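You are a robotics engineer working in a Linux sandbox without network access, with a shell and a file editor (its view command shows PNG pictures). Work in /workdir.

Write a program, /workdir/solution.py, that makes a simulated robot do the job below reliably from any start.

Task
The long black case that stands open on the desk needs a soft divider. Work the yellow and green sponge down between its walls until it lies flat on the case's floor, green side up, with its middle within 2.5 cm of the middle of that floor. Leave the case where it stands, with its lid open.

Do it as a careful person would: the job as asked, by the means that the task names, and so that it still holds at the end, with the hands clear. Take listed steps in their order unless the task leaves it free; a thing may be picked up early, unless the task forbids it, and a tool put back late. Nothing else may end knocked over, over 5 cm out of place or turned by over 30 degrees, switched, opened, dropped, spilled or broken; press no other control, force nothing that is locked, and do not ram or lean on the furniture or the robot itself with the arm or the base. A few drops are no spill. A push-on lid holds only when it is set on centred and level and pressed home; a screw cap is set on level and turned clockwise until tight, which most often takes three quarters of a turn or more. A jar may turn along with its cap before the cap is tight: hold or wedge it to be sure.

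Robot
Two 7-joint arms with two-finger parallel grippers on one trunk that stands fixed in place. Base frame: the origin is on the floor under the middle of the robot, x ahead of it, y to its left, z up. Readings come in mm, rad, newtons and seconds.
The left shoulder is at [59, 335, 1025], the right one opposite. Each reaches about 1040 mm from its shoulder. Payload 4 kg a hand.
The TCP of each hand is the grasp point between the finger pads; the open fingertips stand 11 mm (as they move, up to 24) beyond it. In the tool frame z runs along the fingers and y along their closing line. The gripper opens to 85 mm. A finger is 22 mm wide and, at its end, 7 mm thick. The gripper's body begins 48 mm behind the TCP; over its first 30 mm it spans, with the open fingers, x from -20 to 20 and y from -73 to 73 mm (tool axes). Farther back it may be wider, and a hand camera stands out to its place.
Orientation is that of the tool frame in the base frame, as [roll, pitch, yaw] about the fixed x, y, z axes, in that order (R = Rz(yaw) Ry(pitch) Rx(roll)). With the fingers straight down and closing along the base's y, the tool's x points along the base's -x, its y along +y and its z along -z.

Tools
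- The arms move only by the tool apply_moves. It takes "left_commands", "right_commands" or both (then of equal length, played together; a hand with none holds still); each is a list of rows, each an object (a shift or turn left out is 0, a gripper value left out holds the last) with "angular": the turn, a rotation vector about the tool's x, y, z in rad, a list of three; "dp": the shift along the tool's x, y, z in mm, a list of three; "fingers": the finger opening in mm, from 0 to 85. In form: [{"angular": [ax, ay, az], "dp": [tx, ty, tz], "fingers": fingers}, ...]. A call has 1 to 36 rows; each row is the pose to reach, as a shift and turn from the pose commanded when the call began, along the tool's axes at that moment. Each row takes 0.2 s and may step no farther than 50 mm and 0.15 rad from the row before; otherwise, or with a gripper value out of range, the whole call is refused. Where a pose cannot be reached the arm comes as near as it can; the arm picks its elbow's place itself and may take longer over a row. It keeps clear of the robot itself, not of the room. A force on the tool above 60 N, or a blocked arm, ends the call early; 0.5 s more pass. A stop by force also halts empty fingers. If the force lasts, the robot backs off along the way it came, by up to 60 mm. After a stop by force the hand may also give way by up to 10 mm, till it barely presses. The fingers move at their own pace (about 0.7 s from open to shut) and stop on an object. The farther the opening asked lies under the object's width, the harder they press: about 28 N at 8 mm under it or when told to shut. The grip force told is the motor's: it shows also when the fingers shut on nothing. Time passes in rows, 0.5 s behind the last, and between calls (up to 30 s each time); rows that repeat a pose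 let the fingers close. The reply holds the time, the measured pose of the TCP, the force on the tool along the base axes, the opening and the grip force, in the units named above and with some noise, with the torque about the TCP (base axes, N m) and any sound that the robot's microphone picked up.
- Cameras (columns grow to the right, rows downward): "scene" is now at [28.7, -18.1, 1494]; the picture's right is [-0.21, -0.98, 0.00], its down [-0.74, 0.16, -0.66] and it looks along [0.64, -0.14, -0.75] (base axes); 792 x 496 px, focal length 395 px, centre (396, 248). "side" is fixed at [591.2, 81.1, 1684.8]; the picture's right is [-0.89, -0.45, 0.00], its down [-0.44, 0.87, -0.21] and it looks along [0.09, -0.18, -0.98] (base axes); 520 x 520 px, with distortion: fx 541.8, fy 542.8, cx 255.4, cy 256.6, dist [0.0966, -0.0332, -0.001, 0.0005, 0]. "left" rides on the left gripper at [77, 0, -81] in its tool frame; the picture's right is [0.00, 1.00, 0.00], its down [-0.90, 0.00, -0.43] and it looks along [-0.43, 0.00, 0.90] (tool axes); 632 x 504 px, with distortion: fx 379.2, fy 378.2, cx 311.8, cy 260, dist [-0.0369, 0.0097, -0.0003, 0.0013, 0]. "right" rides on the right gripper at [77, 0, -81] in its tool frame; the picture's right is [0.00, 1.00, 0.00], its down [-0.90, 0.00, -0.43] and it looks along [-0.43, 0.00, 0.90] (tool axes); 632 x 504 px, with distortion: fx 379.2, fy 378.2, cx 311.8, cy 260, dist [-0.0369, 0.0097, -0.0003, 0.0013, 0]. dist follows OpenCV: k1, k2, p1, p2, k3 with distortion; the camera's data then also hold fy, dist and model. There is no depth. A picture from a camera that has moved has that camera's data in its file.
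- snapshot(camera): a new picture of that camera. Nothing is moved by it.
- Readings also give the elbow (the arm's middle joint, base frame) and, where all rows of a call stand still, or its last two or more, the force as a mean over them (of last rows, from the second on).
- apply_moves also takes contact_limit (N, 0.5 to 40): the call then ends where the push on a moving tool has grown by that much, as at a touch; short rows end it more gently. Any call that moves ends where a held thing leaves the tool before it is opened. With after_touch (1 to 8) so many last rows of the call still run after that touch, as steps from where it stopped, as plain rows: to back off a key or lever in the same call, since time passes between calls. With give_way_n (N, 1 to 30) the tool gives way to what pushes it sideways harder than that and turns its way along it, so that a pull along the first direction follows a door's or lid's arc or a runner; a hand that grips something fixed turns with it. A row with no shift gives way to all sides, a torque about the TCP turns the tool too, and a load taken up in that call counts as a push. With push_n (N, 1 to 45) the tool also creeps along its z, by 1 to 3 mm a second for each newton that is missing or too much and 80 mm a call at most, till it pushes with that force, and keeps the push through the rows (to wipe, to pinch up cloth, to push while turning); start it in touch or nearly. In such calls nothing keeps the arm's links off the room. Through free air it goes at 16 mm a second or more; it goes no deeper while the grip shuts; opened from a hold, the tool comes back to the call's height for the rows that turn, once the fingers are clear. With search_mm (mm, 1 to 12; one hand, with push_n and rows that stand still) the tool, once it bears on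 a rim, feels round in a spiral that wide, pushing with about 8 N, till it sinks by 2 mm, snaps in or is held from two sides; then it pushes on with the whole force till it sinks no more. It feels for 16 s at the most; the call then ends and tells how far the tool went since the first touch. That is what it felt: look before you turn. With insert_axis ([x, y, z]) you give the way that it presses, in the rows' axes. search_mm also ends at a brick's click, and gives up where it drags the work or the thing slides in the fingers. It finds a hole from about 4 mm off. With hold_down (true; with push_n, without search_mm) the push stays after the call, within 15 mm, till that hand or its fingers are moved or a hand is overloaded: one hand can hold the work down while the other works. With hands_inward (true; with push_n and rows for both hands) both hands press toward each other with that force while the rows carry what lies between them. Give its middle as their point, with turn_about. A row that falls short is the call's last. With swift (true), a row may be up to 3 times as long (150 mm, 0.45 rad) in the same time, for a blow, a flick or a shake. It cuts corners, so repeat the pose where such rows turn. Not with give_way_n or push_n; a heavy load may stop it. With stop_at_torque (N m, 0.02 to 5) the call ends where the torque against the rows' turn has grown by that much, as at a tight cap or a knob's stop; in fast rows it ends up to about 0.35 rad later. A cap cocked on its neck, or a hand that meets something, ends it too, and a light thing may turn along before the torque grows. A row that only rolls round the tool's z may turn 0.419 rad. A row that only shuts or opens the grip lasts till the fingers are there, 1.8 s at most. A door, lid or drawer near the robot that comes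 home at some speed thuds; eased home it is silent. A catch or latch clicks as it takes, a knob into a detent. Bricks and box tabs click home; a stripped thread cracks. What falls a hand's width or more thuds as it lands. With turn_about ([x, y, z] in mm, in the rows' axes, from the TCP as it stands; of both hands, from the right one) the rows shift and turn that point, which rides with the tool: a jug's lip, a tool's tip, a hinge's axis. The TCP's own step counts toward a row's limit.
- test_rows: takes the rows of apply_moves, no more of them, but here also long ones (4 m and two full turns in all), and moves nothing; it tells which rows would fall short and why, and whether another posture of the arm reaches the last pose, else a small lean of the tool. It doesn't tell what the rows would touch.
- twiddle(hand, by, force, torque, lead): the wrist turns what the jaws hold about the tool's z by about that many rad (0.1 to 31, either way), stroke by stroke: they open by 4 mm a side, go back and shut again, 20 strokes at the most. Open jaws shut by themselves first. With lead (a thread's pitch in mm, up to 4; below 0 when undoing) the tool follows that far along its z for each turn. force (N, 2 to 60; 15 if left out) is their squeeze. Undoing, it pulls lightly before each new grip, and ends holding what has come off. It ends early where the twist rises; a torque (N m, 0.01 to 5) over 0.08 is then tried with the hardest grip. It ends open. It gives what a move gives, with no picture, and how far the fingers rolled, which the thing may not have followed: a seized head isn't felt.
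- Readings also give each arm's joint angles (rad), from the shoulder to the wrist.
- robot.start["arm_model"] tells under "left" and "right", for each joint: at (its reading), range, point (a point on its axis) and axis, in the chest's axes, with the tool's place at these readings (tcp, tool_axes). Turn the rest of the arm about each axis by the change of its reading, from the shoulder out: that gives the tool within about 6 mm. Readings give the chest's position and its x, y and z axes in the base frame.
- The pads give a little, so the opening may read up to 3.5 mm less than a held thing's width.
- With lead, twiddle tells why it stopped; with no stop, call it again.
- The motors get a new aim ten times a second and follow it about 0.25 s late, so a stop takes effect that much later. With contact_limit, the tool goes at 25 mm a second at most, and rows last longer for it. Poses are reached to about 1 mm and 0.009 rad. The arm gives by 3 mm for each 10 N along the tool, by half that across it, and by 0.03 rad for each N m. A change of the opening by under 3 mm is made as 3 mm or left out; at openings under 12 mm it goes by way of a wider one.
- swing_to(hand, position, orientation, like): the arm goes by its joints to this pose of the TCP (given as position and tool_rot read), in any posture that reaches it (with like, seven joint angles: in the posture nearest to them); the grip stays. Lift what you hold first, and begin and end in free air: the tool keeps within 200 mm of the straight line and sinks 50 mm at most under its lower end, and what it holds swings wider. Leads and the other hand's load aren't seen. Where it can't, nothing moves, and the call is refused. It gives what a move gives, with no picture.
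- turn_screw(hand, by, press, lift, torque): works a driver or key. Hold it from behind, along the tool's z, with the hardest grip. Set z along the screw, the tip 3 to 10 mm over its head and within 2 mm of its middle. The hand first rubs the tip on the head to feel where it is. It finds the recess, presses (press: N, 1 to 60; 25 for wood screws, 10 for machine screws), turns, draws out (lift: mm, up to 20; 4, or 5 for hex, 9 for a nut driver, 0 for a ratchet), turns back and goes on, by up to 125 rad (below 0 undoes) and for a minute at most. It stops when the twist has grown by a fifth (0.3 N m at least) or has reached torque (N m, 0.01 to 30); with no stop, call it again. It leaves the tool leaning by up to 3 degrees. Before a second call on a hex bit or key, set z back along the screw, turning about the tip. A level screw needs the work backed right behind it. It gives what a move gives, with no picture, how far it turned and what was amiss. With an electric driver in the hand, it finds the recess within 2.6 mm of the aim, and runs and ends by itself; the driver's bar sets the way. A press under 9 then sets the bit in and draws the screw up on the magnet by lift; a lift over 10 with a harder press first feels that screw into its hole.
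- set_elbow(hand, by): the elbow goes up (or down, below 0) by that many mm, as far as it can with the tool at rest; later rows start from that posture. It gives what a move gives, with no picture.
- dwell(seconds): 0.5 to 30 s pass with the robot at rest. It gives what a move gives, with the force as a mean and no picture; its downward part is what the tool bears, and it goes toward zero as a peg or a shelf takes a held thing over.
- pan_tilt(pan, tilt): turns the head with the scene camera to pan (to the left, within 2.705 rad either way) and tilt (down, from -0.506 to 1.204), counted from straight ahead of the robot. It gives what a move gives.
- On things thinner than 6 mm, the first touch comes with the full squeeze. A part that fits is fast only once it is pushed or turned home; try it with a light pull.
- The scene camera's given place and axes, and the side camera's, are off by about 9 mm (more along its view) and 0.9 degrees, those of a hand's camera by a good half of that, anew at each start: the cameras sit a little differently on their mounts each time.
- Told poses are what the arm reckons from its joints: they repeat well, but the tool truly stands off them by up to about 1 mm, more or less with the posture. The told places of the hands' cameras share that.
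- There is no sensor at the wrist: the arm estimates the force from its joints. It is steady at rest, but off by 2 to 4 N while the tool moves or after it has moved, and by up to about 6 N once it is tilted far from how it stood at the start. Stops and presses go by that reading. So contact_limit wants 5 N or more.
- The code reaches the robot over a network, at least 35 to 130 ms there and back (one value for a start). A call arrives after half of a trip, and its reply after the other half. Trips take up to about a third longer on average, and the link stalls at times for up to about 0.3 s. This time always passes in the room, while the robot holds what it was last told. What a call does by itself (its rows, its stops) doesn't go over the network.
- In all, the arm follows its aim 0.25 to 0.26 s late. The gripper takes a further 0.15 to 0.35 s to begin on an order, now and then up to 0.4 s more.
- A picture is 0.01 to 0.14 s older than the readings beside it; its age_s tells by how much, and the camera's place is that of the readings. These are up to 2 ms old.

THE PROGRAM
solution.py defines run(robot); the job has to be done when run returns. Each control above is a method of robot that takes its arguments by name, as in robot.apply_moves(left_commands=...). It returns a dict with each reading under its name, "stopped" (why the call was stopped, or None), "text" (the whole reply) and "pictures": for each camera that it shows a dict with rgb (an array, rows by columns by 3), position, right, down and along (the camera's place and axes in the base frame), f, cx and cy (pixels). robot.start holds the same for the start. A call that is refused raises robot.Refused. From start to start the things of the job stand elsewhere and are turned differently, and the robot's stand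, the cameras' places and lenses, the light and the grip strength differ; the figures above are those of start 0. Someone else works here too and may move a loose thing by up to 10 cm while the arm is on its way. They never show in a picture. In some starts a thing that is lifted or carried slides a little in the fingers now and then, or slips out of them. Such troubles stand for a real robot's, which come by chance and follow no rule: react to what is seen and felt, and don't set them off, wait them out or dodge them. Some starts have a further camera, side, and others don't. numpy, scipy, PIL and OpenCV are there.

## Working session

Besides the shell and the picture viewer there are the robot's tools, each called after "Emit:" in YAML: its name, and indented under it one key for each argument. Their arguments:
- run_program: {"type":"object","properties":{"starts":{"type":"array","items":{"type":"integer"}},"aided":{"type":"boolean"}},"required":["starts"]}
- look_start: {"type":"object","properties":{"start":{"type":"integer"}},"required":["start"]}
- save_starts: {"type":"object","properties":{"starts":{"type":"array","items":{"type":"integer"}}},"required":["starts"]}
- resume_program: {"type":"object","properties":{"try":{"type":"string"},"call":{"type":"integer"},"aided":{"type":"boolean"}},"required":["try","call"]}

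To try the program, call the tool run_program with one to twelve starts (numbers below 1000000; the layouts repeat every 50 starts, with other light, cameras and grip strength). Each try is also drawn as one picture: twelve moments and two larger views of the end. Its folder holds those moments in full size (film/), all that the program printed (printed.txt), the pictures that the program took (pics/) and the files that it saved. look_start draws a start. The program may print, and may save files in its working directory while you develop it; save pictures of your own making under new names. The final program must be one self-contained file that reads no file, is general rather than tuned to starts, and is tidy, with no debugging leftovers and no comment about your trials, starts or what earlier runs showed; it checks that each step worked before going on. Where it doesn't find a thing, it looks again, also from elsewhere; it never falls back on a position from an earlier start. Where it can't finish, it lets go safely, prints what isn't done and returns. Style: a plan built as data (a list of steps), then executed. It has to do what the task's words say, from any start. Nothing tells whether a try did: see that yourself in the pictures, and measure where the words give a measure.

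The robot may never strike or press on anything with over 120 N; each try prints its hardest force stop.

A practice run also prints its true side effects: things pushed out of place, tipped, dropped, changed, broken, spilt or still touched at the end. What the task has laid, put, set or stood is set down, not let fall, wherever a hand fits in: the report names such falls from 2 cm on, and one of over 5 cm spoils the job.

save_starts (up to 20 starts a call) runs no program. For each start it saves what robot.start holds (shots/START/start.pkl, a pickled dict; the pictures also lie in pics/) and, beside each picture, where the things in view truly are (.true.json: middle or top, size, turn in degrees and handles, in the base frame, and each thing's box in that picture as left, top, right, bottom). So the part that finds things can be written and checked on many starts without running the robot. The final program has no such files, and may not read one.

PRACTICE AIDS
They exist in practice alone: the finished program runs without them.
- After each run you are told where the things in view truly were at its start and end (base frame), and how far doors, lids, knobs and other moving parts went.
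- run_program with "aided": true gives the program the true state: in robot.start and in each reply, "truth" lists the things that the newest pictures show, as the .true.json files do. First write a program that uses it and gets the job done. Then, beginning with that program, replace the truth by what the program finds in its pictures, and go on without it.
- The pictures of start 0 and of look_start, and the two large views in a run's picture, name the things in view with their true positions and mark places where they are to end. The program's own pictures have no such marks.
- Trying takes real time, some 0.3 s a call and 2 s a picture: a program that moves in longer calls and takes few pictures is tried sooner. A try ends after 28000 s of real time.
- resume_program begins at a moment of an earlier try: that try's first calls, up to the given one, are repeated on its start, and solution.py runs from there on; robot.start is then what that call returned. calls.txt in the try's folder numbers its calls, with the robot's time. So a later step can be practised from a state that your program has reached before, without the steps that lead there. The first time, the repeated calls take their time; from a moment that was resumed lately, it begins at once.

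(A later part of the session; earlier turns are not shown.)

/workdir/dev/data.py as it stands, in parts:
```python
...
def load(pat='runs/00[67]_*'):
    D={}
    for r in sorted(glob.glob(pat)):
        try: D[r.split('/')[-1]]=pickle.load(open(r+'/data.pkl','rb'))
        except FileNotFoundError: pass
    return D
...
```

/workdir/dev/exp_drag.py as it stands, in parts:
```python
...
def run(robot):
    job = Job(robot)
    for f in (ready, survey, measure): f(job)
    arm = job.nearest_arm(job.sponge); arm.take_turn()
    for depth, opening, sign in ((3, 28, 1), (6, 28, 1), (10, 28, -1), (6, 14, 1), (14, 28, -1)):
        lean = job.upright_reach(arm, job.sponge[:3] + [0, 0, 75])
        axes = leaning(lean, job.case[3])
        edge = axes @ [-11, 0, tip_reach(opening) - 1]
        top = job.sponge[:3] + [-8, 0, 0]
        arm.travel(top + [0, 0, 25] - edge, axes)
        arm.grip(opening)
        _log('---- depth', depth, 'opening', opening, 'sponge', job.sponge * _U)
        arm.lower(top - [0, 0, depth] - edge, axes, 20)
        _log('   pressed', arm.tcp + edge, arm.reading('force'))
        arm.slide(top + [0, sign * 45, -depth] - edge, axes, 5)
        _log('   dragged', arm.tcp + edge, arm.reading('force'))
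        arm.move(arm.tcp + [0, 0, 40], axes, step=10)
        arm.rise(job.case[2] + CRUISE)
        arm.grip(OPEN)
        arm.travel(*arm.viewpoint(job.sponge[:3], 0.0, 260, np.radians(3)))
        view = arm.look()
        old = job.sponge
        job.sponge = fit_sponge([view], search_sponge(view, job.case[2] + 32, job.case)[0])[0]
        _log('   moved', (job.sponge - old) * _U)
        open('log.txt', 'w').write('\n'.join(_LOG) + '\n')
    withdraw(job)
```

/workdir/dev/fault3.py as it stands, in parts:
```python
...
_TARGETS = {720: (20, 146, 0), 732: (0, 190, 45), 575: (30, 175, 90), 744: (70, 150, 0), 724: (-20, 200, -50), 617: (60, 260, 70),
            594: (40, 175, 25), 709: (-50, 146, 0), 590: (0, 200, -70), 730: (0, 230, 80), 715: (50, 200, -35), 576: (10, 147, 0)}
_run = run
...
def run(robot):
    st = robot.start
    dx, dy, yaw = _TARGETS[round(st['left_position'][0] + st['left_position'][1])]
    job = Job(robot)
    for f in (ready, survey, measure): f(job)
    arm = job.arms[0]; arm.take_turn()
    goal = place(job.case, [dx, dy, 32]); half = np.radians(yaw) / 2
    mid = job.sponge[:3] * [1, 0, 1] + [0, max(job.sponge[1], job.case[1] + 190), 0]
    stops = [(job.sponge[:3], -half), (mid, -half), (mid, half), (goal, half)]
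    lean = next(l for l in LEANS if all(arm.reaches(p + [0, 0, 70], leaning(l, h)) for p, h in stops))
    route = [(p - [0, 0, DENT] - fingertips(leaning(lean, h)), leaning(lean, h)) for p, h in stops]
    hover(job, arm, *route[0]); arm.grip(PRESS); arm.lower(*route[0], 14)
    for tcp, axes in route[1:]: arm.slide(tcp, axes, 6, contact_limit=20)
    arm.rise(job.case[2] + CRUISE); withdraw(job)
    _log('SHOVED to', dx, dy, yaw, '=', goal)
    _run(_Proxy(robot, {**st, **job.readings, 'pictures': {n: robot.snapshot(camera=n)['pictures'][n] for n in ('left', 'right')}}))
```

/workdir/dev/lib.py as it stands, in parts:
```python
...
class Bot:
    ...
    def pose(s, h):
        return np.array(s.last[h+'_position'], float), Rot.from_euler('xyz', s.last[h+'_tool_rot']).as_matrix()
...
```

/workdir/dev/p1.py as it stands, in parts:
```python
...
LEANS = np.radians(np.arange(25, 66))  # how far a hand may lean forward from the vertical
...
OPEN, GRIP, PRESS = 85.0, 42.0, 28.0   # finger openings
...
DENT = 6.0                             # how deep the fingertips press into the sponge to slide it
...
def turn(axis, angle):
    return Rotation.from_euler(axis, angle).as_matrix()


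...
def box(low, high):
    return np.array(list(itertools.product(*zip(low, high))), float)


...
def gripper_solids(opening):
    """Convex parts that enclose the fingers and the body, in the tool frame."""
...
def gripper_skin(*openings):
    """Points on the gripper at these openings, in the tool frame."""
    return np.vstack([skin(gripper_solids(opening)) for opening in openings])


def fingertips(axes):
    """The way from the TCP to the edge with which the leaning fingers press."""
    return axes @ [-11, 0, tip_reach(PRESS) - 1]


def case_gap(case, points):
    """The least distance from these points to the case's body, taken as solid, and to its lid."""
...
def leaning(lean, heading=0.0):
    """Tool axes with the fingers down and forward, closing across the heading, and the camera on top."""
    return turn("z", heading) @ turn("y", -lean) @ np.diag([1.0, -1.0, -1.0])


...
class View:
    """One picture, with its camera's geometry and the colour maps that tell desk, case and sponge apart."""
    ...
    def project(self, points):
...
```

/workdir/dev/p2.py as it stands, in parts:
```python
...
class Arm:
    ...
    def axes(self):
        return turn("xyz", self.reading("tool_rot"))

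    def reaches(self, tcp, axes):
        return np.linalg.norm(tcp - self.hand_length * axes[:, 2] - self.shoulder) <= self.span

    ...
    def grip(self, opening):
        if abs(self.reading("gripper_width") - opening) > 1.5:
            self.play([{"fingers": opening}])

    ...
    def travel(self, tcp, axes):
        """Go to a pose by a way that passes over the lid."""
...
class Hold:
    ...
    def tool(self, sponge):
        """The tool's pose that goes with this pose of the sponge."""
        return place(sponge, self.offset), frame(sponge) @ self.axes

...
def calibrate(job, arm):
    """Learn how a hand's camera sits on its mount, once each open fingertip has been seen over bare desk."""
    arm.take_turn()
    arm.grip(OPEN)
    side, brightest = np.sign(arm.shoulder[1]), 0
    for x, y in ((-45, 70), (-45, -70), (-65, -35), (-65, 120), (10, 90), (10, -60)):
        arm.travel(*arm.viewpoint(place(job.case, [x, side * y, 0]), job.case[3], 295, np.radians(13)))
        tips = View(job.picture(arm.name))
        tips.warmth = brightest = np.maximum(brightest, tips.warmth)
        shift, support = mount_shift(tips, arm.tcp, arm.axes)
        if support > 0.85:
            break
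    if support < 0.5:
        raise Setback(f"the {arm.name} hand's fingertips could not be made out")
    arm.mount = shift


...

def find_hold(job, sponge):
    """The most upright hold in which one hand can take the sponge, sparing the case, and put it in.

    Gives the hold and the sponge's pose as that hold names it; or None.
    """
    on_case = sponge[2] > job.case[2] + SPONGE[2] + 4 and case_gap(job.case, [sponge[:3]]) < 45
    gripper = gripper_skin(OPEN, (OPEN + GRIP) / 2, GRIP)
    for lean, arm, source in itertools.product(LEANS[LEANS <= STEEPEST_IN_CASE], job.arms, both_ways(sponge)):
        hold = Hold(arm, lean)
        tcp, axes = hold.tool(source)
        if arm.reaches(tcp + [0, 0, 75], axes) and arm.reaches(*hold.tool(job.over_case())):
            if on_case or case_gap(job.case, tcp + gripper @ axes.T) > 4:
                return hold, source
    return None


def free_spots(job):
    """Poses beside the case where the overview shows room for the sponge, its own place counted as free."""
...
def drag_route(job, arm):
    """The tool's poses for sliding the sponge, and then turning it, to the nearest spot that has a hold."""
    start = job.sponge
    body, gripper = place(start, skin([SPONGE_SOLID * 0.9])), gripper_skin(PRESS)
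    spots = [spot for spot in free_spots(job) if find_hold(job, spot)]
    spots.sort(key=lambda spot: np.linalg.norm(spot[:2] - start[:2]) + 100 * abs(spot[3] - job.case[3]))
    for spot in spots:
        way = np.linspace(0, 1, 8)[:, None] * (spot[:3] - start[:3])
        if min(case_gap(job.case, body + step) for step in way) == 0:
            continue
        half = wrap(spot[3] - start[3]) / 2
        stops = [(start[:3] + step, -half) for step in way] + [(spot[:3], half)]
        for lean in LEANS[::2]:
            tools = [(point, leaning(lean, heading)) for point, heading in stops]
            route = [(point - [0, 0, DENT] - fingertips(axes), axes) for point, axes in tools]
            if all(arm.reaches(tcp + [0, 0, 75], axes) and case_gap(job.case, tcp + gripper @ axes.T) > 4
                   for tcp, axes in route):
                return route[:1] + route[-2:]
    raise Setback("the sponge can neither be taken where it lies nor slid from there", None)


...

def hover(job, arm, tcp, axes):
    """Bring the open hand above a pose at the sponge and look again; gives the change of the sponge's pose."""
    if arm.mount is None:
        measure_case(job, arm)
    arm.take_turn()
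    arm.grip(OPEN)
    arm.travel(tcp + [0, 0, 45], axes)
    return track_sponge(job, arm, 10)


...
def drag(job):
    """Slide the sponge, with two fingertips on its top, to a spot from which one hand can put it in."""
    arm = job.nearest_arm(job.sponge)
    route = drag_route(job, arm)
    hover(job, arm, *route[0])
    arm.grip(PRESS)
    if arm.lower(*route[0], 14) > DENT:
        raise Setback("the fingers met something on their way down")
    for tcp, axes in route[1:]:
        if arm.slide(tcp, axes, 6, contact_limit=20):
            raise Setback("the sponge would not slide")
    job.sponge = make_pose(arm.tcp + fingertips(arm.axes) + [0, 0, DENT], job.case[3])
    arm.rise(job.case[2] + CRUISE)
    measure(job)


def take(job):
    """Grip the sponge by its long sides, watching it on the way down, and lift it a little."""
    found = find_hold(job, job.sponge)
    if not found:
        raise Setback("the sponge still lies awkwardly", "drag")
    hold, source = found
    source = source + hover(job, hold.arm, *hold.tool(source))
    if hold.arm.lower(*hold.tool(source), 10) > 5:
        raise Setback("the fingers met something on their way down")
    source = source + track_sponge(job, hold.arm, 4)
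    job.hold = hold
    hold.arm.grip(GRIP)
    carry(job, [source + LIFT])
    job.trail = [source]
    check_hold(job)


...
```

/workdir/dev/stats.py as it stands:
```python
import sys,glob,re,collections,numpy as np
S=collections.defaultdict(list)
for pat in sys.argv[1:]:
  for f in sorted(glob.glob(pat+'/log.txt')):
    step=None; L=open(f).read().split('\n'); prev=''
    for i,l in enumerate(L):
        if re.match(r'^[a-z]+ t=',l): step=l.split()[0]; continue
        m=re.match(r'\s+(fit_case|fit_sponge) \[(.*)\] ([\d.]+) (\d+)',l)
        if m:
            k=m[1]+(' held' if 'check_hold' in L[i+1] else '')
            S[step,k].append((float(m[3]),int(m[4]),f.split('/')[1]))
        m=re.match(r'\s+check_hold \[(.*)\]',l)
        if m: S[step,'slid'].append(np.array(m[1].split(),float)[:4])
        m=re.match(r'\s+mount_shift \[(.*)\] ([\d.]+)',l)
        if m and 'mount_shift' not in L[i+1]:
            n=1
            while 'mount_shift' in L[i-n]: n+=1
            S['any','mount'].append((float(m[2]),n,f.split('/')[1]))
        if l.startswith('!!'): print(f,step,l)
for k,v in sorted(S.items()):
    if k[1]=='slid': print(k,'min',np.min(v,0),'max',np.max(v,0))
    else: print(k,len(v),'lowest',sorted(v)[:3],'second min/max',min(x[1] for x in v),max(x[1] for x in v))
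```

View /tmp/m.png

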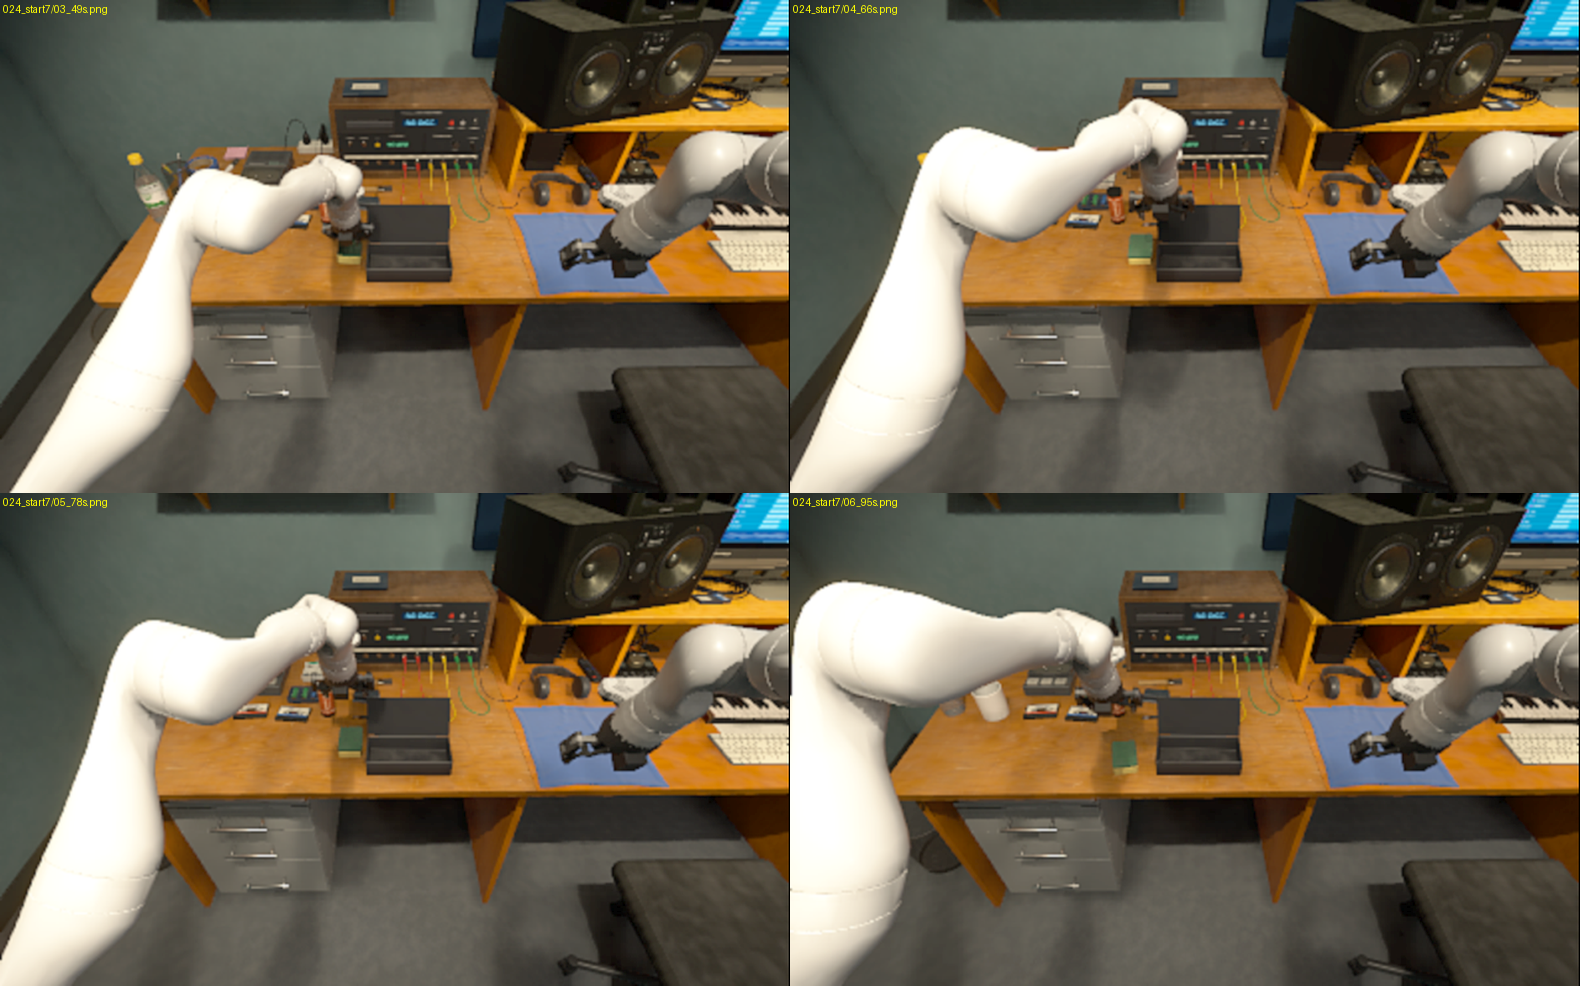

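```bash
cd /workdir && cat > /tmp/t.py <<'E'
import sys,pickle,types
exec(open('dev/p1.py').read()+open('dev/p2.py').read())
from PIL import Image
tiles=[]
B=box((20,-64,-112),(96,64,-72)); W=box((-42,-42,-130),(42,42,-80))
for n in (0,3,7):
    st=pickle.load(open('shots/%d/start.pkl'%n,'rb'))
    for cam in ('scene','side'):
        if cam not in st['pictures']: continue
        v=View(st['pictures'][cam]); 
        for h in ('left','right'):
            tcp=np.array(st[h+'_position']); ax=turn('xyz',st[h+'_tool_rot'])
            im=cv2.resize(st['pictures'][cam]['rgb'],None,fx=3,fy=3,interpolation=cv2.INTER_CUBIC)
            for b,c in ((B,(0,255,0)),(gripper_solids(85)[0],(255,0,255))):
                p=(v.project(tcp+b@ax.T)*3+1).astype(int)
                for i in range(8):
                    for k in (1,2,4):
                        if i&k==0: cv2.line(im,tuple(p[i].tolist()),tuple(p[i|k].tolist()),c,1)
            c=(v.project(tcp+ax@[40,0,-70])*3).astype(int)
            im=cv2.copyMakeBorder(im,600,600,600,600,cv2.BORDER_CONSTANT)
            t=im[max(c[1]+600-200,0):c[1]+600+200,max(c[0]+600-200,0):c[0]+600+200]
            if t.shape[:2]==(400,400) and t.mean()>20: tiles.append(t)
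tiles=tiles[:8]+[np.zeros((400,400,3),np.uint8)]*(8-len(tiles[:8]))
Image.fromarray(np.vstack([np.hstack(tiles[:4]),np.hstack(tiles[4:])])).save('/tmp/m.png')
E
python /tmp/t.py
```

```text
(no output)
```

View /tmp/m.png

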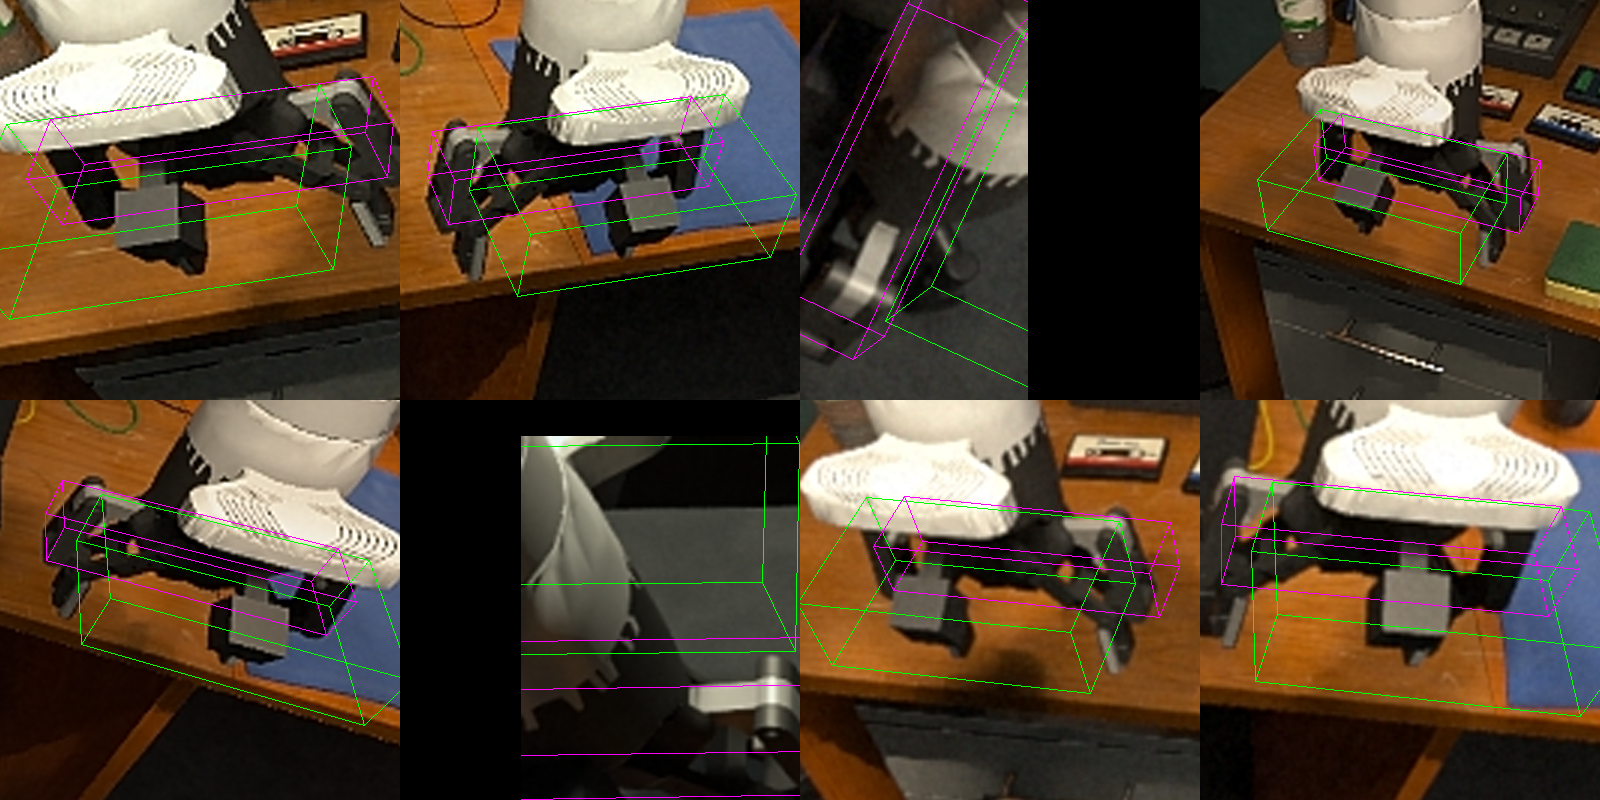

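```bash
cd /workdir && python - <<'E'
def rep(old,new):
    global s
    assert s.count(old)==1,(s.count(old),old)
    s=s.replace(old,new)
s=open('dev/p2.py').read()
rep('''def find_hold(job, sponge):''','''def spares_case(job, gripper, tcp, axes):
    """Whether these points of the gripper keep off the case on the way straight down to a pose."""
    points = tcp + gripper @ axes.T
    return all(case_gap(job.case, points + [0, 0, up]) > 4 for up in range(0, 130, 10))


def find_hold(job, sponge):''')
rep('''            if on_case or case_gap(job.case, tcp + gripper @ axes.T) > 4:''','''            if on_case or spares_case(job, gripper, tcp, axes):''')
rep('''            if all(arm.reaches(tcp + [0, 0, 75], axes) and case_gap(job.case, tcp + gripper @ axes.T) > 4
''','''            if all(arm.reaches(tcp + [0, 0, 75], axes) and spares_case(job, gripper, tcp, axes)
''')
rep('''def hover(job, arm, tcp, axes):
    """Bring the open hand above a pose at the sponge and look again; gives the change of the sponge's pose."""
''','''def hover(job, arm, opening, tcp, axes):
    """Bring the hand above a pose at the sponge and look again; gives the change of the sponge's pose."""
''')
rep('''    arm.grip(OPEN)
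    arm.travel(tcp + [0, 0, 45], axes)''','''    arm.grip(opening)
    arm.travel(tcp + [0, 0, 45], axes)''')
rep('''    hover(job, arm, *route[0])
    arm.grip(PRESS)
''','''    hover(job, arm, PRESS, *route[0])
''')
rep('hover(job, hold.arm, *hold.tool(source))','hover(job, hold.arm, OPEN, *hold.tool(source))')
open('dev/p2.py','w').write(s)
E
sed -i 's/hover(job, arm, \*route\[0\]); arm.grip(PRESS);/hover(job, arm, PRESS, *route[0]);/' dev/fault3.py
python dev/t8.py 010_start18 010_start10 009_start7
```

```text
010_start18 [ 850. -100.  750.] l29>5,205
  dx -90 yaw   0 R25         R25         R25         R25         R25         R27         R31         R37         L44         0.3s
  dx -48 yaw   0 l25>-15,205 l25>-15,205 l25>-15,205 R31         R32         R35         R39         L44         L44         5.9s
  dx   0 yaw   0 l29>5,205   l29>5,205   l27>5,205   l27>5,205   l27>5,205   L44         L44         L44         L44         7.8s
  dx  48 yaw   0 l35>5,205   l37>5,205   l37>5,205   l35>5,205   l35>5,205   L44         L44         L44         L44         10.4s
  dx  90 yaw   0 l55>5,205   l43>5,205   l45>5,205   l43>5,205   l43>5,205   L44         L44         L44         L44         8.9s
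  dx   0 yaw  30 ---         ---         l31>5,205   l31>5,205   l29>5,205   R37         R40         L44         L44         11.0s
  dx   0 yaw -30 ---         ---         L44         L44         L44         L44         L44         L44         L44         6.0s
  dx   0 yaw  60 ---         ---         l43>5,205   l41>5,205   l39>5,205   R46         l33>5,235   l33>5,235   l33>5,235   14.7s
  dx   0 yaw -60 ---         L44         L44         L44         L44         L44         L44         L44         L44         1.7s
  dx   0 yaw  90 ---         l43>5,205   l43>5,205   l49>5,205   l45>5,205   l43>5,205   l61>5,235   l61>5,235   l61>5,235   14.8s
010_start10 [ 850. -150.  750.] R40
  dx -90 yaw   0 R25         R25         R25         R25         R25         R25         R25         R29         R45         0.3s
  dx -48 yaw   0 r37>-15,205 l25>-15,205 l25>-15,205 R25         R26         R28         R32         R37         l25>-15,235 5.7s
  dx   0 yaw   0 r41>-15,205 l33>5,205   l31>5,205   l31>5,205   R35         R37         R41         R47         l27>5,235   7.4s
  dx  48 yaw   0 r59>-15,205 l41>5,205   l41>5,205   l39>5,205   l39>5,205   R47         l35>5,235   l33>5,235   l29>5,235   11.5s
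  dx  90 yaw   0 ---         l47>5,205   l49>5,205   l47>5,205   l47>5,205   l45>5,205   l43>5,235   l41>5,235   l37>5,235   13.8s
  dx   0 yaw  30 ---         ---         l37>5,205   l37>5,205   l35>5,205   R32         R35         R38         R49         9.5s
  dx   0 yaw -30 ---         ---         l33>5,205   l33>5,205   l33>5,205   l33>5,205   l31>5,235   l31>5,235   l31>5,235   15.6s
  dx   0 yaw  60 ---         ---         l41>5,205   l53>5,205   l51>5,205   R42         R44         R48         l41>5,235   8.7s
  dx   0 yaw -60 ---         ---         l47>5,205   l47>5,205   l47>5,205   l47>5,205   l41>5,235   l41>5,235   l41>5,235   12.9s
  dx   0 yaw  90 ---         ---         l47>5,205   l45>5,205   l43>5,205   l59>5,205   l47>5,235   l47>5,235   l47>5,235   16.4s
009_start7 [750. -50. 750.] L25
  dx -90 yaw   0 L25         L25         L25         L25         L25         L25         L25         L25         L25         0.3s
  dx -48 yaw   0 l25>-15,205 l25>-15,205 l25>-15,205 L25         L25         L25         L25         L25         L25         4.5s
  dx   0 yaw   0 l25>5,205   l25>5,205   l25>5,205   l25>5,205   L25         L25         L25         L25         L25         6.0s
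  dx  48 yaw   0 l25>5,205   l25>5,205   l25>5,205   l25>5,205   L25         L25         L25         L25         L25         6.2s
  dx  90 yaw   0 l55>5,205   l43>5,205   l39>5,205   l39>5,205   l37>5,205   L25         L25         L25         L25         7.6s
  dx   0 yaw  30 ---         ---         l25>5,205   l25>5,205   L25         L25         L25         L25         L25         7.1s
  dx   0 yaw -30 ---         ---         L25         L25         L25         L25         L25         L25         L25         2.9s
  dx   0 yaw  60 ---         ---         l25>5,205   L25         L25         L25         L25         L25         L25         2.6s
  dx   0 yaw -60 ---         L25         L25         L25         L25         L25         L25         L25         L25         1.1s
  dx   0 yaw  90 L25         L25         L25         L25         L25         L25         L25         L25         L25         0.2s
```

```bash
cd /workdir && python - <<'E'
def rep(old,new):
    global s
    assert s.count(old)==1,(s.count(old),old)
    s=s.replace(old,new)
s=open('dev/p2.py').read()
rep('''    spots = [spot for spot in free_spots(job) if find_hold(job, spot)]
    spots.sort(key=lambda spot: np.linalg.norm(spot[:2] - start[:2]) + 100 * abs(spot[3] - job.case[3]))
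    for spot in spots:
        way = np.linspace(0, 1, 8)[:, None] * (spot[:3] - start[:3])
        if min(case_gap(job.case, body + step) for step in way) == 0:
''','''    spots = list(free_spots(job))
    spots.sort(key=lambda spot: np.linalg.norm(spot[:2] - start[:2]) + 100 * abs(spot[3] - job.case[3]))
    for spot in spots:
        way = np.linspace(0, 1, 8)[:, None] * (spot[:3] - start[:3])
        if min(case_gap(job.case, body + step) for step in way) == 0 or not find_hold(job, spot):
''')
open('dev/p2.py','w').write(s)
s=open('dev/fault3.py').read()
rep("lean = next(l for l in LEANS if all(arm.reaches(p + [0, 0, 70], leaning(l, h)) for p, h in stops))",
    "lean = next(l for l in LEANS if all(arm.reaches(p + [0, 0, 70], leaning(l, h)) and spares_case(job, gripper_skin(PRESS), p - [0, 0, DENT] - fingertips(leaning(l, h)), leaning(l, h)) for p, h in stops))")
rep("590: (0, 200, -70)","590: (20, 150, 0)")
open('dev/fault3.py','w').write(s)
E
cat dev/p1.py dev/p2.py dev/dbg.py dev/fault3.py > solution.py && python -c "import solution; print('ok')"
```

```text
ok
```

Emit:
run_program:
  starts: [7,10,13]
  aided: true

```text
start 7: the program ran to its end; ended at 197 s after 117 calls; force stops 0; side effects: none; picture: runs/025_start7/film.png
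truly, at the start (base frame, mm): sponge middle [738.0, 208.0, 766.0]; microphone case inside top [750.0, -50.0, 755.0], turned -90.0 degrees; microphone case middle [750.0, -50.0, 776.0], turned -90.0 degrees; microphone case lid middle [825.0, -50.0, 848.0], turned to 115.0 degrees (shut 0.0, open 115.0)
truly, at the end (base frame, mm): sponge middle [747.0, -49.0, 771.0]; microphone case inside top [747.0, -50.0, 755.0], turned -90.0 degrees; microfibre cloth middle [820.0, -549.0, 753.0], its own corners [[655.0, -380.0, 753.0], [653.0, -703.0, 754.0], [976.0, -712.0, 753.0], [978.0, -389.0, 755.0]], 100% lying open
truly, parts that move: microphone case lid turns from 0 (shut) to 115 (open) degrees: 115 at the start, 115 to 115 on the way, 115 at the end; tape stop key slides from 0 (shut) to 4 (open) mm: -0 at the start, -0 to -0 on the way, -0 at the end; tape play key slides from 0 (shut) to 4 (open) mm: -0 at the start, -0 to -0 on the way, -0 at the end
The sponge lies flat across the case, 3 mm from the middle of its floor.

start 10: the program ran to its end; ended at 232 s after 144 calls; force stops 0; side effects: none; picture: runs/025_start10/film.png
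truly, at the start (base frame, mm): sponge middle [860.0, 54.0, 766.0]; microphone case inside top [850.0, -150.0, 755.0], turned -90.0 degrees
truly, at the end (base frame, mm): sponge middle [850.0, -149.0, 772.0]; microphone case inside top [850.0, -150.0, 755.0], turned -90.0 degrees
truly, parts that move: microphone case lid turns from 0 (shut) to 115 (open) degrees: 115 at the start, 115 to 115 on the way, 115 at the end; headphone level knob turns from 0 (shut) to 270 (open) degrees: 0 at the start, 0 to 0 on the way, 0 at the end; desktop rack power switch turns from -12 (shut) to 12 (open) degrees: 12 at the start, 12 to 12 on the way, 12 at the end; tape stop key slides from 0 (shut) to 4 (open) mm: -0 at the start, -0 to -0 on the way, -0 at the end
The sponge lies flat across the case, 2 mm from the middle of its floor.

start 13: the program ran to its end; ended at 191 s after 115 calls; force stops 0; side effects: none; picture: runs/025_start13/film.png
truly, at the start (base frame, mm): sponge middle [758.0, 142.0, 766.0]; microphone case inside top [800.0, -50.0, 755.0], turned -90.0 degrees
truly, at the end (base frame, mm): sponge middle [797.0, -50.0, 771.0]; microphone case inside top [797.0, -50.0, 755.0], turned -90.0 degrees
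truly, parts that move: microphone case lid turns from 0 (shut) to 115 (open) degrees: 115 at the start, 115 to 115 on the way, 115 at the end; tape stop key slides from 0 (shut) to 4 (open) mm: -0 at the start, -0 to -0 on the way, -0 at the end
The sponge lies flat across the case, 2 mm from the middle of its floor.
```

```bash
cd /workdir && for s in 7 10 13; do echo "=== $s"; sed -n '/SHOVED/,/^take/p' runs/025_start$s/log.txt | grep -v "mount_shift\|^ready\|^survey" | awk '!/TRUE/ || (/TRUE case/ && $0!=last) {print} /TRUE case/ {last=$0}' | cut -c1-110; grep "hold " runs/025_start$s/log.txt | grep -v check| head -1; done; cat dev/p1.py dev/p2.py dev/dbg.py > solution.py && python -c "import solution; print('ok')"
```

```text
=== 7
SHOVED to 70 150 0 = [819.  101.1 781.2]
    TRUE case [750.0, -50.0, 755.0] -90.0
    fit_case [757.2 -32.4 750.    0.7   0.    0.   96. ] 0.95 948
measure t=62
    fit_case [749.5 -48.7 749.4   0.3   0.    0.   96. ] 0.91 567
    fit_sponge [815.5 104.2 781.4   1.7   0.    0.   96. ] 1.00 308
drag t=80
    fit_sponge [816.  103.4 781.4   1.7   0.    0.   96. ] 1.00 152
    fit_case [749.5 -48.7 749.5   0.2   0.    0.   96. ] 0.99 579
    fit_sponge [752.2 155.7 781.5   1.1   0.    0.   96. ] 1.00 308
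take t=107
    hold left 25 [-5.1  0.   0. ] 5.4
=== 10
SHOVED to 20 150 0 = [870.5  -1.8 781.1]
    TRUE case [850.0, -150.0, 755.0] -90.0
    fit_case [ 853.  -139.8  750.    -1.5    0.     0.    96. ] 0.76 948
measure t=86
    fit_case [ 851.2 -148.   753.1   -0.3    0.     0.    96. ] 0.87 693
    fit_sponge [868.9   3.9 785.1   0.7   0.    0.   96. ] 1.00 308
drag t=108
    fit_sponge [868.1   3.3 785.1   1.1   0.    0.   96. ] 0.71 152
    fit_case [ 849.1 -151.8  749.3   -0.5    0.     0.    96. ] 0.99 603
    fit_sponge [855.2  55.3 781.3  -1.4   0.    0.   96. ] 1.00 308
take t=150
    hold right 39 [-7.6  0.   0. ] 5.0
=== 13
SHOVED to 40 175 25 = [838.6 126.3 782.3]
    TRUE case [800.0, -50.0, 755.0] -90.0
    fit_case [789.9 -63.  750.   -0.3   0.    0.   96. ] 0.75 948
measure t=57
    fit_case [800.3 -49.3 750.3   0.5   0.    0.   96. ] 0.99 585
    fit_sponge [834.2 127.4 782.3  25.9   0.    0.   96. ] 1.00 308
drag t=77
    fit_sponge [834.5 127.3 782.3  25.9   0.    0.   96. ] 1.00 176
    fit_case [800.4 -49.3 750.3   0.5   0.    0.   96. ] 1.00 606
    fit_sponge [801.6 155.8 782.3   4.1   0.    0.   96. ] 1.00 308
take t=102
    hold left 27 [-5.4  0.   0. ] 4.8
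ok
```

Emit:
run_program:
  starts: [28,78,128,2028,3078,74,124,80,130,168,76,59]

```text
start 28: the program ran to its end; ended at 193 s after 119 calls; force stops 0; side effects: none; picture: runs/026_start28/film.png
truly, at the start (base frame, mm): sponge middle [743.0, 57.0, 766.0]; microphone case inside top [750.0, -100.0, 755.0], turned -90.0 degrees
truly, at the end (base frame, mm): sponge middle [749.0, -99.0, 771.0]; microphone case inside top [749.0, -100.0, 755.0], turned -90.0 degrees; microphone case middle [749.0, -100.0, 776.0], turned -90.0 degrees; microphone case lid middle [823.0, -100.0, 848.0], turned to 115.0 degrees (shut 0.0, open 115.0)
truly, parts that move: microphone case lid turns from 0 (shut) to 115 (open) degrees: 115 at the start, 115 to 115 on the way, 115 at the end; tape stop key slides from 0 (shut) to 4 (open) mm: -0 at the start, -0 to -0 on the way, -0 at the end
The sponge lies flat across the case, 3 mm from the middle of its floor.

start 78: the program ran to its end; ended at 144 s after 88 calls; force stops 0; side effects: none; picture: runs/026_start78/film.png
truly, at the start (base frame, mm): sponge middle [743.0, 57.0, 766.0]; microphone case inside top [750.0, -100.0, 755.0], turned -90.0 degrees; microphone case middle [750.0, -100.0, 776.0], turned -90.0 degrees; microphone case lid middle [825.0, -100.0, 848.0], turned to 115.0 degrees (shut 0.0, open 115.0)
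truly, at the end (base frame, mm): sponge middle [747.0, -100.0, 771.0]; microphone case inside top [747.0, -100.0, 755.0], turned -90.0 degrees; microphone case middle [747.0, -100.0, 776.0], turned -90.0 degrees; microphone case lid middle [822.0, -100.0, 848.0], turned to 115.0 degrees (shut 0.0, open 115.0)
truly, parts that move: microphone case lid turns from 0 (shut) to 115 (open) degrees: 115 at the start, 115 to 115 on the way, 115 at the end; tape stop key slides from 0 (shut) to 4 (open) mm: -0 at the start, -0 to -0 on the way, -0 at the end; lead test button slides from 0 (shut) to 2 (open) mm: -0 at the start, -0 to -0 on the way, -0 at the end
The sponge lies flat across the case, 3 mm from the middle of its floor.

start 128: the program ran to its end; ended at 144 s after 87 calls; force stops 0; side effects: none; picture: runs/026_start128/film.png
truly, at the start (base frame, mm): sponge middle [743.0, 57.0, 766.0]; microphone case inside top [750.0, -100.0, 755.0], turned -90.0 degrees; microphone case middle [750.0, -100.0, 776.0], turned -90.0 degrees; microphone case lid middle [825.0, -100.0, 848.0], turned to 115.0 degrees (shut 0.0, open 115.0)
truly, at the end (base frame, mm): sponge middle [748.0, -99.0, 771.0]; microphone case inside top [748.0, -100.0, 755.0], turned -90.0 degrees; microphone case middle [748.0, -100.0, 776.0], turned -90.0 degrees; microphone case lid middle [823.0, -100.0, 848.0], turned to 115.0 degrees (shut 0.0, open 115.0)
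truly, parts that move: microphone case lid turns from 0 (shut) to 115 (open) degrees: 115 at the start, 115 to 115 on the way, 115 at the end; tape stop key slides from 0 (shut) to 4 (open) mm: -0 at the start, -0 to -0 on the way, -0 at the end
The sponge lies flat across the case, 3 mm from the middle of its floor.

start 2028: the program ran to its end; ended at 143 s after 86 calls; force stops 0; side effects: none; picture: runs/026_start2028/film.png
truly, at the start (base frame, mm): sponge middle [743.0, 57.0, 766.0]; microphone case inside top [750.0, -100.0, 755.0], turned -90.0 degrees; microphone case middle [750.0, -100.0, 776.0], turned -90.0 degrees; microphone case lid middle [825.0, -100.0, 848.0], turned to 115.0 degrees (shut 0.0, open 115.0)
truly, at the end (base frame, mm): sponge middle [749.0, -99.0, 771.0]; microphone case inside top [749.0, -100.0, 755.0], turned -90.0 degrees; microphone case middle [749.0, -100.0, 776.0], turned -90.0 degrees; microphone case lid middle [824.0, -100.0, 848.0], turned to 115.0 degrees (shut 0.0, open 115.0)
truly, parts that move: microphone case lid turns from 0 (shut) to 115 (open) degrees: 115 at the start, 115 to 115 on the way, 115 at the end; tape stop key slides from 0 (shut) to 4 (open) mm: -0 at the start, -0 to -0 on the way, -0 at the end
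The sponge lies flat across the case, 3 mm from the middle of its floor.

start 3078: the program ran to its end; ended at 147 s after 88 calls; force stops 0; side effects: none; picture: runs/026_start3078/film.png
truly, at the start (base frame, mm): sponge middle [743.0, 57.0, 766.0]; microphone case inside top [750.0, -100.0, 755.0], turned -90.0 degrees; microphone case middle [750.0, -100.0, 776.0], turned -90.0 degrees; microphone case lid middle [825.0, -100.0, 848.0], turned to 115.0 degrees (shut 0.0, open 115.0)
truly, at the end (base frame, mm): sponge middle [748.0, -101.0, 771.0]; microphone case inside top [748.0, -100.0, 755.0], turned -90.0 degrees; microphone case middle [748.0, -100.0, 776.0], turned -90.0 degrees; microphone case lid middle [822.0, -100.0, 848.0], turned to 115.0 degrees (shut 0.0, open 115.0)
truly, parts that move: microphone case lid turns from 0 (shut) to 115 (open) degrees: 115 at the start, 115 to 115 on the way, 115 at the end; tape stop key slides from 0 (shut) to 4 (open) mm: -0 at the start, -0 to -0 on the way, -0 at the end
The sponge lies flat across the case, 3 mm from the middle of its floor.

start 74: the program ran to its end; ended at 164 s after 98 calls; force stops 0; side effects: none; picture: runs/026_start74/film.png
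truly, at the start (base frame, mm): sponge middle [753.0, 62.0, 766.0]; microphone case inside top [800.0, -100.0, 755.0], turned -90.0 degrees; microphone case middle [800.0, -100.0, 776.0], turned -90.0 degrees; microphone case lid middle [875.0, -100.0, 848.0], turned to 115.0 degrees (shut 0.0, open 115.0)
truly, at the end (base frame, mm): sponge middle [798.0, -100.0, 771.0]; microphone case inside top [798.0, -100.0, 755.0], turned -90.0 degrees
truly, parts that move: microphone case lid turns from 0 (shut) to 115 (open) degrees: 115 at the start, 115 to 115 on the way, 115 at the end; tape stop key slides from 0 (shut) to 4 (open) mm: -0 at the start, -0 to -0 on the way, -0 at the end; tape play key slides from 0 (shut) to 4 (open) mm: -0 at the start, -0 to -0 on the way, -0 at the end
The sponge lies flat across the case, 2 mm from the middle of its floor.

start 124: the program ran to its end; ended at 157 s after 94 calls; force stops 0; side effects: none; picture: runs/026_start124/film.png
truly, at the start (base frame, mm): sponge middle [753.0, 62.0, 766.0]; microphone case inside top [800.0, -100.0, 755.0], turned -90.0 degrees; microphone case middle [800.0, -100.0, 776.0], turned -90.0 degrees; microphone case lid middle [875.0, -100.0, 848.0], turned to 115.0 degrees (shut 0.0, open 115.0)
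truly, at the end (base frame, mm): sponge middle [798.0, -101.0, 771.0]; microphone case inside top [798.0, -100.0, 755.0], turned -90.0 degrees
truly, parts that move: microphone case lid turns from 0 (shut) to 115 (open) degrees: 115 at the start, 115 to 115 on the way, 115 at the end; tape stop key slides from 0 (shut) to 4 (open) mm: -0 at the start, -0 to -0 on the way, -0 at the end
The sponge lies flat across the case, 3 mm from the middle of its floor.

start 80: the program ran to its end; ended at 153 s after 91 calls; force stops 0; side effects: none; picture: runs/026_start80/film.png
truly, at the start (base frame, mm): sponge middle [891.0, 99.0, 766.0]; microphone case inside top [850.0, -150.0, 755.0], turned -90.0 degrees
truly, at the end (base frame, mm): sponge middle [846.0, -150.0, 772.0]; microphone case inside top [846.0, -150.0, 755.0], turned -90.0 degrees
truly, parts that move: microphone case lid turns from 0 (shut) to 115 (open) degrees: 115 at the start, 115 to 115 on the way, 115 at the end; tape stop key slides from 0 (shut) to 4 (open) mm: -0 at the start, -0 to -0 on the way, -0 at the end; tape play key slides from 0 (shut) to 4 (open) mm: -0 at the start, -0 to -0 on the way, -0 at the end; tape rewind key slides from 0 (shut) to 4 (open) mm: -0 at the start, -0 to -0 on the way, -0 at the end
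The sponge lies flat across the case, 3 mm from the middle of its floor.

start 130: the program ran to its end; ended at 159 s after 90 calls; force stops 0; side effects: none; picture: runs/026_start130/film.png
truly, at the start (base frame, mm): sponge middle [891.0, 99.0, 766.0]; microphone case inside top [850.0, -150.0, 755.0], turned -90.0 degrees; microphone case middle [850.0, -150.0, 776.0], turned -90.0 degrees; microphone case lid middle [925.0, -150.0, 848.0], turned to 115.0 degrees (shut 0.0, open 115.0)
truly, at the end (base frame, mm): sponge middle [847.0, -149.0, 772.0]; microphone case inside top [847.0, -150.0, 755.0], turned -90.0 degrees
truly, parts that move: microphone case lid turns from 0 (shut) to 115 (open) degrees: 115 at the start, 114.9 to 115 on the way, 115 at the end; tape stop key slides from 0 (shut) to 4 (open) mm: -0 at the start, -0 to -0 on the way, -0 at the end; tape play key slides from 0 (shut) to 4 (open) mm: -0 at the start, -0 to -0 on the way, -0 at the end; tape rewind key slides from 0 (shut) to 4 (open) mm: -0 at the start, -0 to -0 on the way, -0 at the end
The sponge lies flat across the case, 3 mm from the middle of its floor.

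start 168: the program ran to its end; ended at 161 s after 97 calls; force stops 0; side effects: none; picture: runs/026_start168/film.png
truly, at the start (base frame, mm): sponge middle [864.0, 64.0, 766.0]; microphone case inside top [850.0, -100.0, 755.0], turned -90.0 degrees; microphone case middle [850.0, -100.0, 776.0], turned -90.0 degrees
truly, at the end (base frame, mm): sponge middle [847.0, -101.0, 772.0]; microphone case inside top [847.0, -100.0, 755.0], turned -90.0 degrees
truly, parts that move: microphone case lid turns from 0 (shut) to 115 (open) degrees: 115 at the start, 115 to 115 on the way, 115 at the end; tape stop key slides from 0 (shut) to 4 (open) mm: -0 at the start, -0 to -0 on the way, -0 at the end
The sponge lies flat across the case, 3 mm from the middle of its floor.

start 76: the program ran to its end; ended at 111 s after 68 calls; force stops 0; side effects: none; picture: runs/026_start76/film.png
truly, at the start (base frame, mm): sponge middle [819.0, 32.0, 766.0]; microphone case inside top [800.0, -150.0, 755.0], turned -90.0 degrees; microphone case middle [800.0, -150.0, 776.0], turned -90.0 degrees
truly, at the end (base frame, mm): sponge middle [799.0, -150.0, 771.0]; microphone case inside top [799.0, -150.0, 755.0], turned -90.0 degrees; microphone case middle [799.0, -150.0, 776.0], turned -90.0 degrees; microphone case lid middle [874.0, -150.0, 848.0], turned to 115.0 degrees (shut 0.0, open 115.0)
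truly, parts that move: microphone case lid turns from 0 (shut) to 115 (open) degrees: 115 at the start, 115 to 115 on the way, 115 at the end; tape stop key slides from 0 (shut) to 4 (open) mm: -0 at the start, -0 to -0 on the way, -0 at the end; tape play key slides from 0 (shut) to 4 (open) mm: -0 at the start, -0 to -0 on the way, -0 at the end
The sponge lies flat across the case, 2 mm from the middle of its floor.

start 59: the program ran to its end; ended at 129 s after 73 calls; force stops 0; side effects: none; picture: runs/026_start59/film.png
truly, at the start (base frame, mm): sponge middle [728.0, 130.0, 766.0]; microphone case inside top [750.0, -50.0, 755.0], turned -90.0 degrees; microphone case middle [750.0, -50.0, 776.0], turned -90.0 degrees; microphone case lid middle [825.0, -50.0, 848.0], turned to 115.0 degrees (shut 0.0, open 115.0)
truly, at the end (base frame, mm): sponge middle [749.0, -50.0, 771.0]; microphone case inside top [749.0, -50.0, 755.0], turned -90.0 degrees; microfibre cloth middle [820.0, -549.0, 753.0], its own corners [[655.0, -380.0, 753.0], [653.0, -703.0, 754.0], [976.0, -712.0, 753.0], [978.0, -389.0, 755.0]], 100% lying open
truly, parts that move: microphone case lid turns from 0 (shut) to 115 (open) degrees: 115 at the start, 115 to 115 on the way, 115 at the end
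The sponge lies flat across the case, 2 mm from the middle of its floor.
```

```bash
cd /workdir && python dev/stats.py 'runs/026_*' | cut -c1-220; for d in runs/026_*; do echo $d $(sed -n '/^drag/,/^take/p' $d/log.txt | grep fit_sponge | cut -c15-) ; done
```

```text
('any', 'mount') 23 lowest [(0.86, 4, '026_start28'), (0.92, 2, '026_start74'), (0.96, 2, '026_start124')] second min/max 2 4
('bring', 'fit_sponge held') 12 lowest [(0.88, 102, '026_start128'), (0.9, 102, '026_start76'), (0.92, 98, '026_start28')] second min/max 98 102
('bring', 'slid') min [ 0.8 -0.6 -6.3 -0.2] max [ 2.2  0.5 -1.4  0.3]
('drag', 'fit_case') 10 lowest [(0.89, 606, '026_start3078'), (0.94, 540, '026_start28'), (0.95, 597, '026_start124')] second min/max 540 705
('drag', 'fit_sponge') 20 lowest [(0.98, 308, '026_start78'), (0.99, 308, '026_start128'), (1.0, 156, '026_start130')] second min/max 156 308
('measure', 'fit_case') 14 lowest [(0.73, 690, '026_start130'), (0.83, 537, '026_start28'), (0.84, 702, '026_start80')] second min/max 534 822
('measure', 'fit_sponge') 12 lowest [(1.0, 308, '026_start124'), (1.0, 308, '026_start128'), (1.0, 308, '026_start130')] second min/max 308 308
('press', 'fit_case') 77 lowest [(0.68, 429, '026_start28'), (0.72, 423, '026_start28'), (0.87, 450, '026_start2028')] second min/max 390 618
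('press', 'fit_sponge') 75 lowest [(0.83, 624, '026_start59'), (0.83, 624, '026_start59'), (0.84, 624, '026_start59')] second min/max 624 632
('survey', 'fit_case') 12 lowest [(0.53, 948, '026_start76'), (0.95, 948, '026_start124'), (0.96, 948, '026_start128')] second min/max 948 948
('take', 'fit_case') 2 lowest [(1.0, 570, '026_start124'), (1.0, 588, '026_start74')] second min/max 570 588
('take', 'fit_sponge') 24 lowest [(0.71, 226, '026_start74'), (0.9, 230, '026_start2028'), (0.91, 236, '026_start80')] second min/max 226 308
('take', 'fit_sponge held') 12 lowest [(0.9, 102, '026_start2028'), (0.9, 102, '026_start76'), (0.9, 102, '026_start78')] second min/max 98 102
('take', 'slid') min [ 1.1 -0.3 -6.1 -0.6] max [ 2.2  0.8 -1.6  0.4]
('wedge', 'fit_case') 12 lowest [(0.66, 255, '026_start3078'), (0.73, 237, '026_start59'), (0.76, 222, '026_start128')] second min/max 213 327
('wedge', 'fit_sponge held') 12 lowest [(0.88, 102, '026_start2028'), (0.92, 102, '026_start3078'), (0.92, 102, '026_start59')] second min/max 98 102
('wedge', 'slid') min [ 1.  -0.2 -6.4 -0.7] max [ 2.5  0.3 -1.4  0.5]
runs/026_start124 [753.5 63.1 781.9 -0.2 0. 0. 96. ] 1.00 170 [785.6 105.3 782.4 -0.6 0. 0. 96. ] 1.00 308
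runs/026_start128 [742.2 57.5 781.9 -0.1 0. 0. 96. ] 1.00 174 [734.2 106.7 782. -1. 0. 0. 96. ] 0.99 308
runs/026_start130 [890.7 98.9 782.6 0.6 0. 0. 96. ] 1.00 156 [853.5 86.9 781.6 -0.2 0. 0. 96. ] 1.00 308
runs/026_start168 [863.7 63.3 782. 0.1 0. 0. 96. ] 1.00 164 [852.8 104.6 781.9 1. 0. 0. 96. ] 1.00 308
runs/026_start2028 [743.2 57.5 782. 0.2 0. 0. 96. ] 1.00 170 [734.4 107. 781.9 -1. 0. 0. 96. ] 1.00 308
runs/026_start28 [743.5 56.6 782.9 -0.2 0. 0. 96. ] 1.00 162 [737.6 104.9 781.9 -0.1 0. 0. 96. ] 1.00 308
runs/026_start3078 [744.1 57.3 783.5 0.2 0. 0. 96. ] 1.00 170 [736.1 106. 783. -0.3 0. 0. 96. ] 1.00 308
runs/026_start59
runs/026_start74 [750.7 62. 780.3 -0.2 0. 0. 96. ] 1.00 170 [781.8 104.4 780.4 -0.8 0. 0. 96. ] 1.00 308
runs/026_start76
runs/026_start78 [741.8 56.9 781.2 0.7 0. 0. 96. ] 1.00 170 [731. 106. 781.5 0.2 0. 0. 96. ] 0.98 308
runs/026_start80 [889.9 98.9 781.8 -0.4 0. 0. 96. ] 1.00 162 [859.8 88.1 782.2 0.1 0. 0. 96. ] 1.00 308
```

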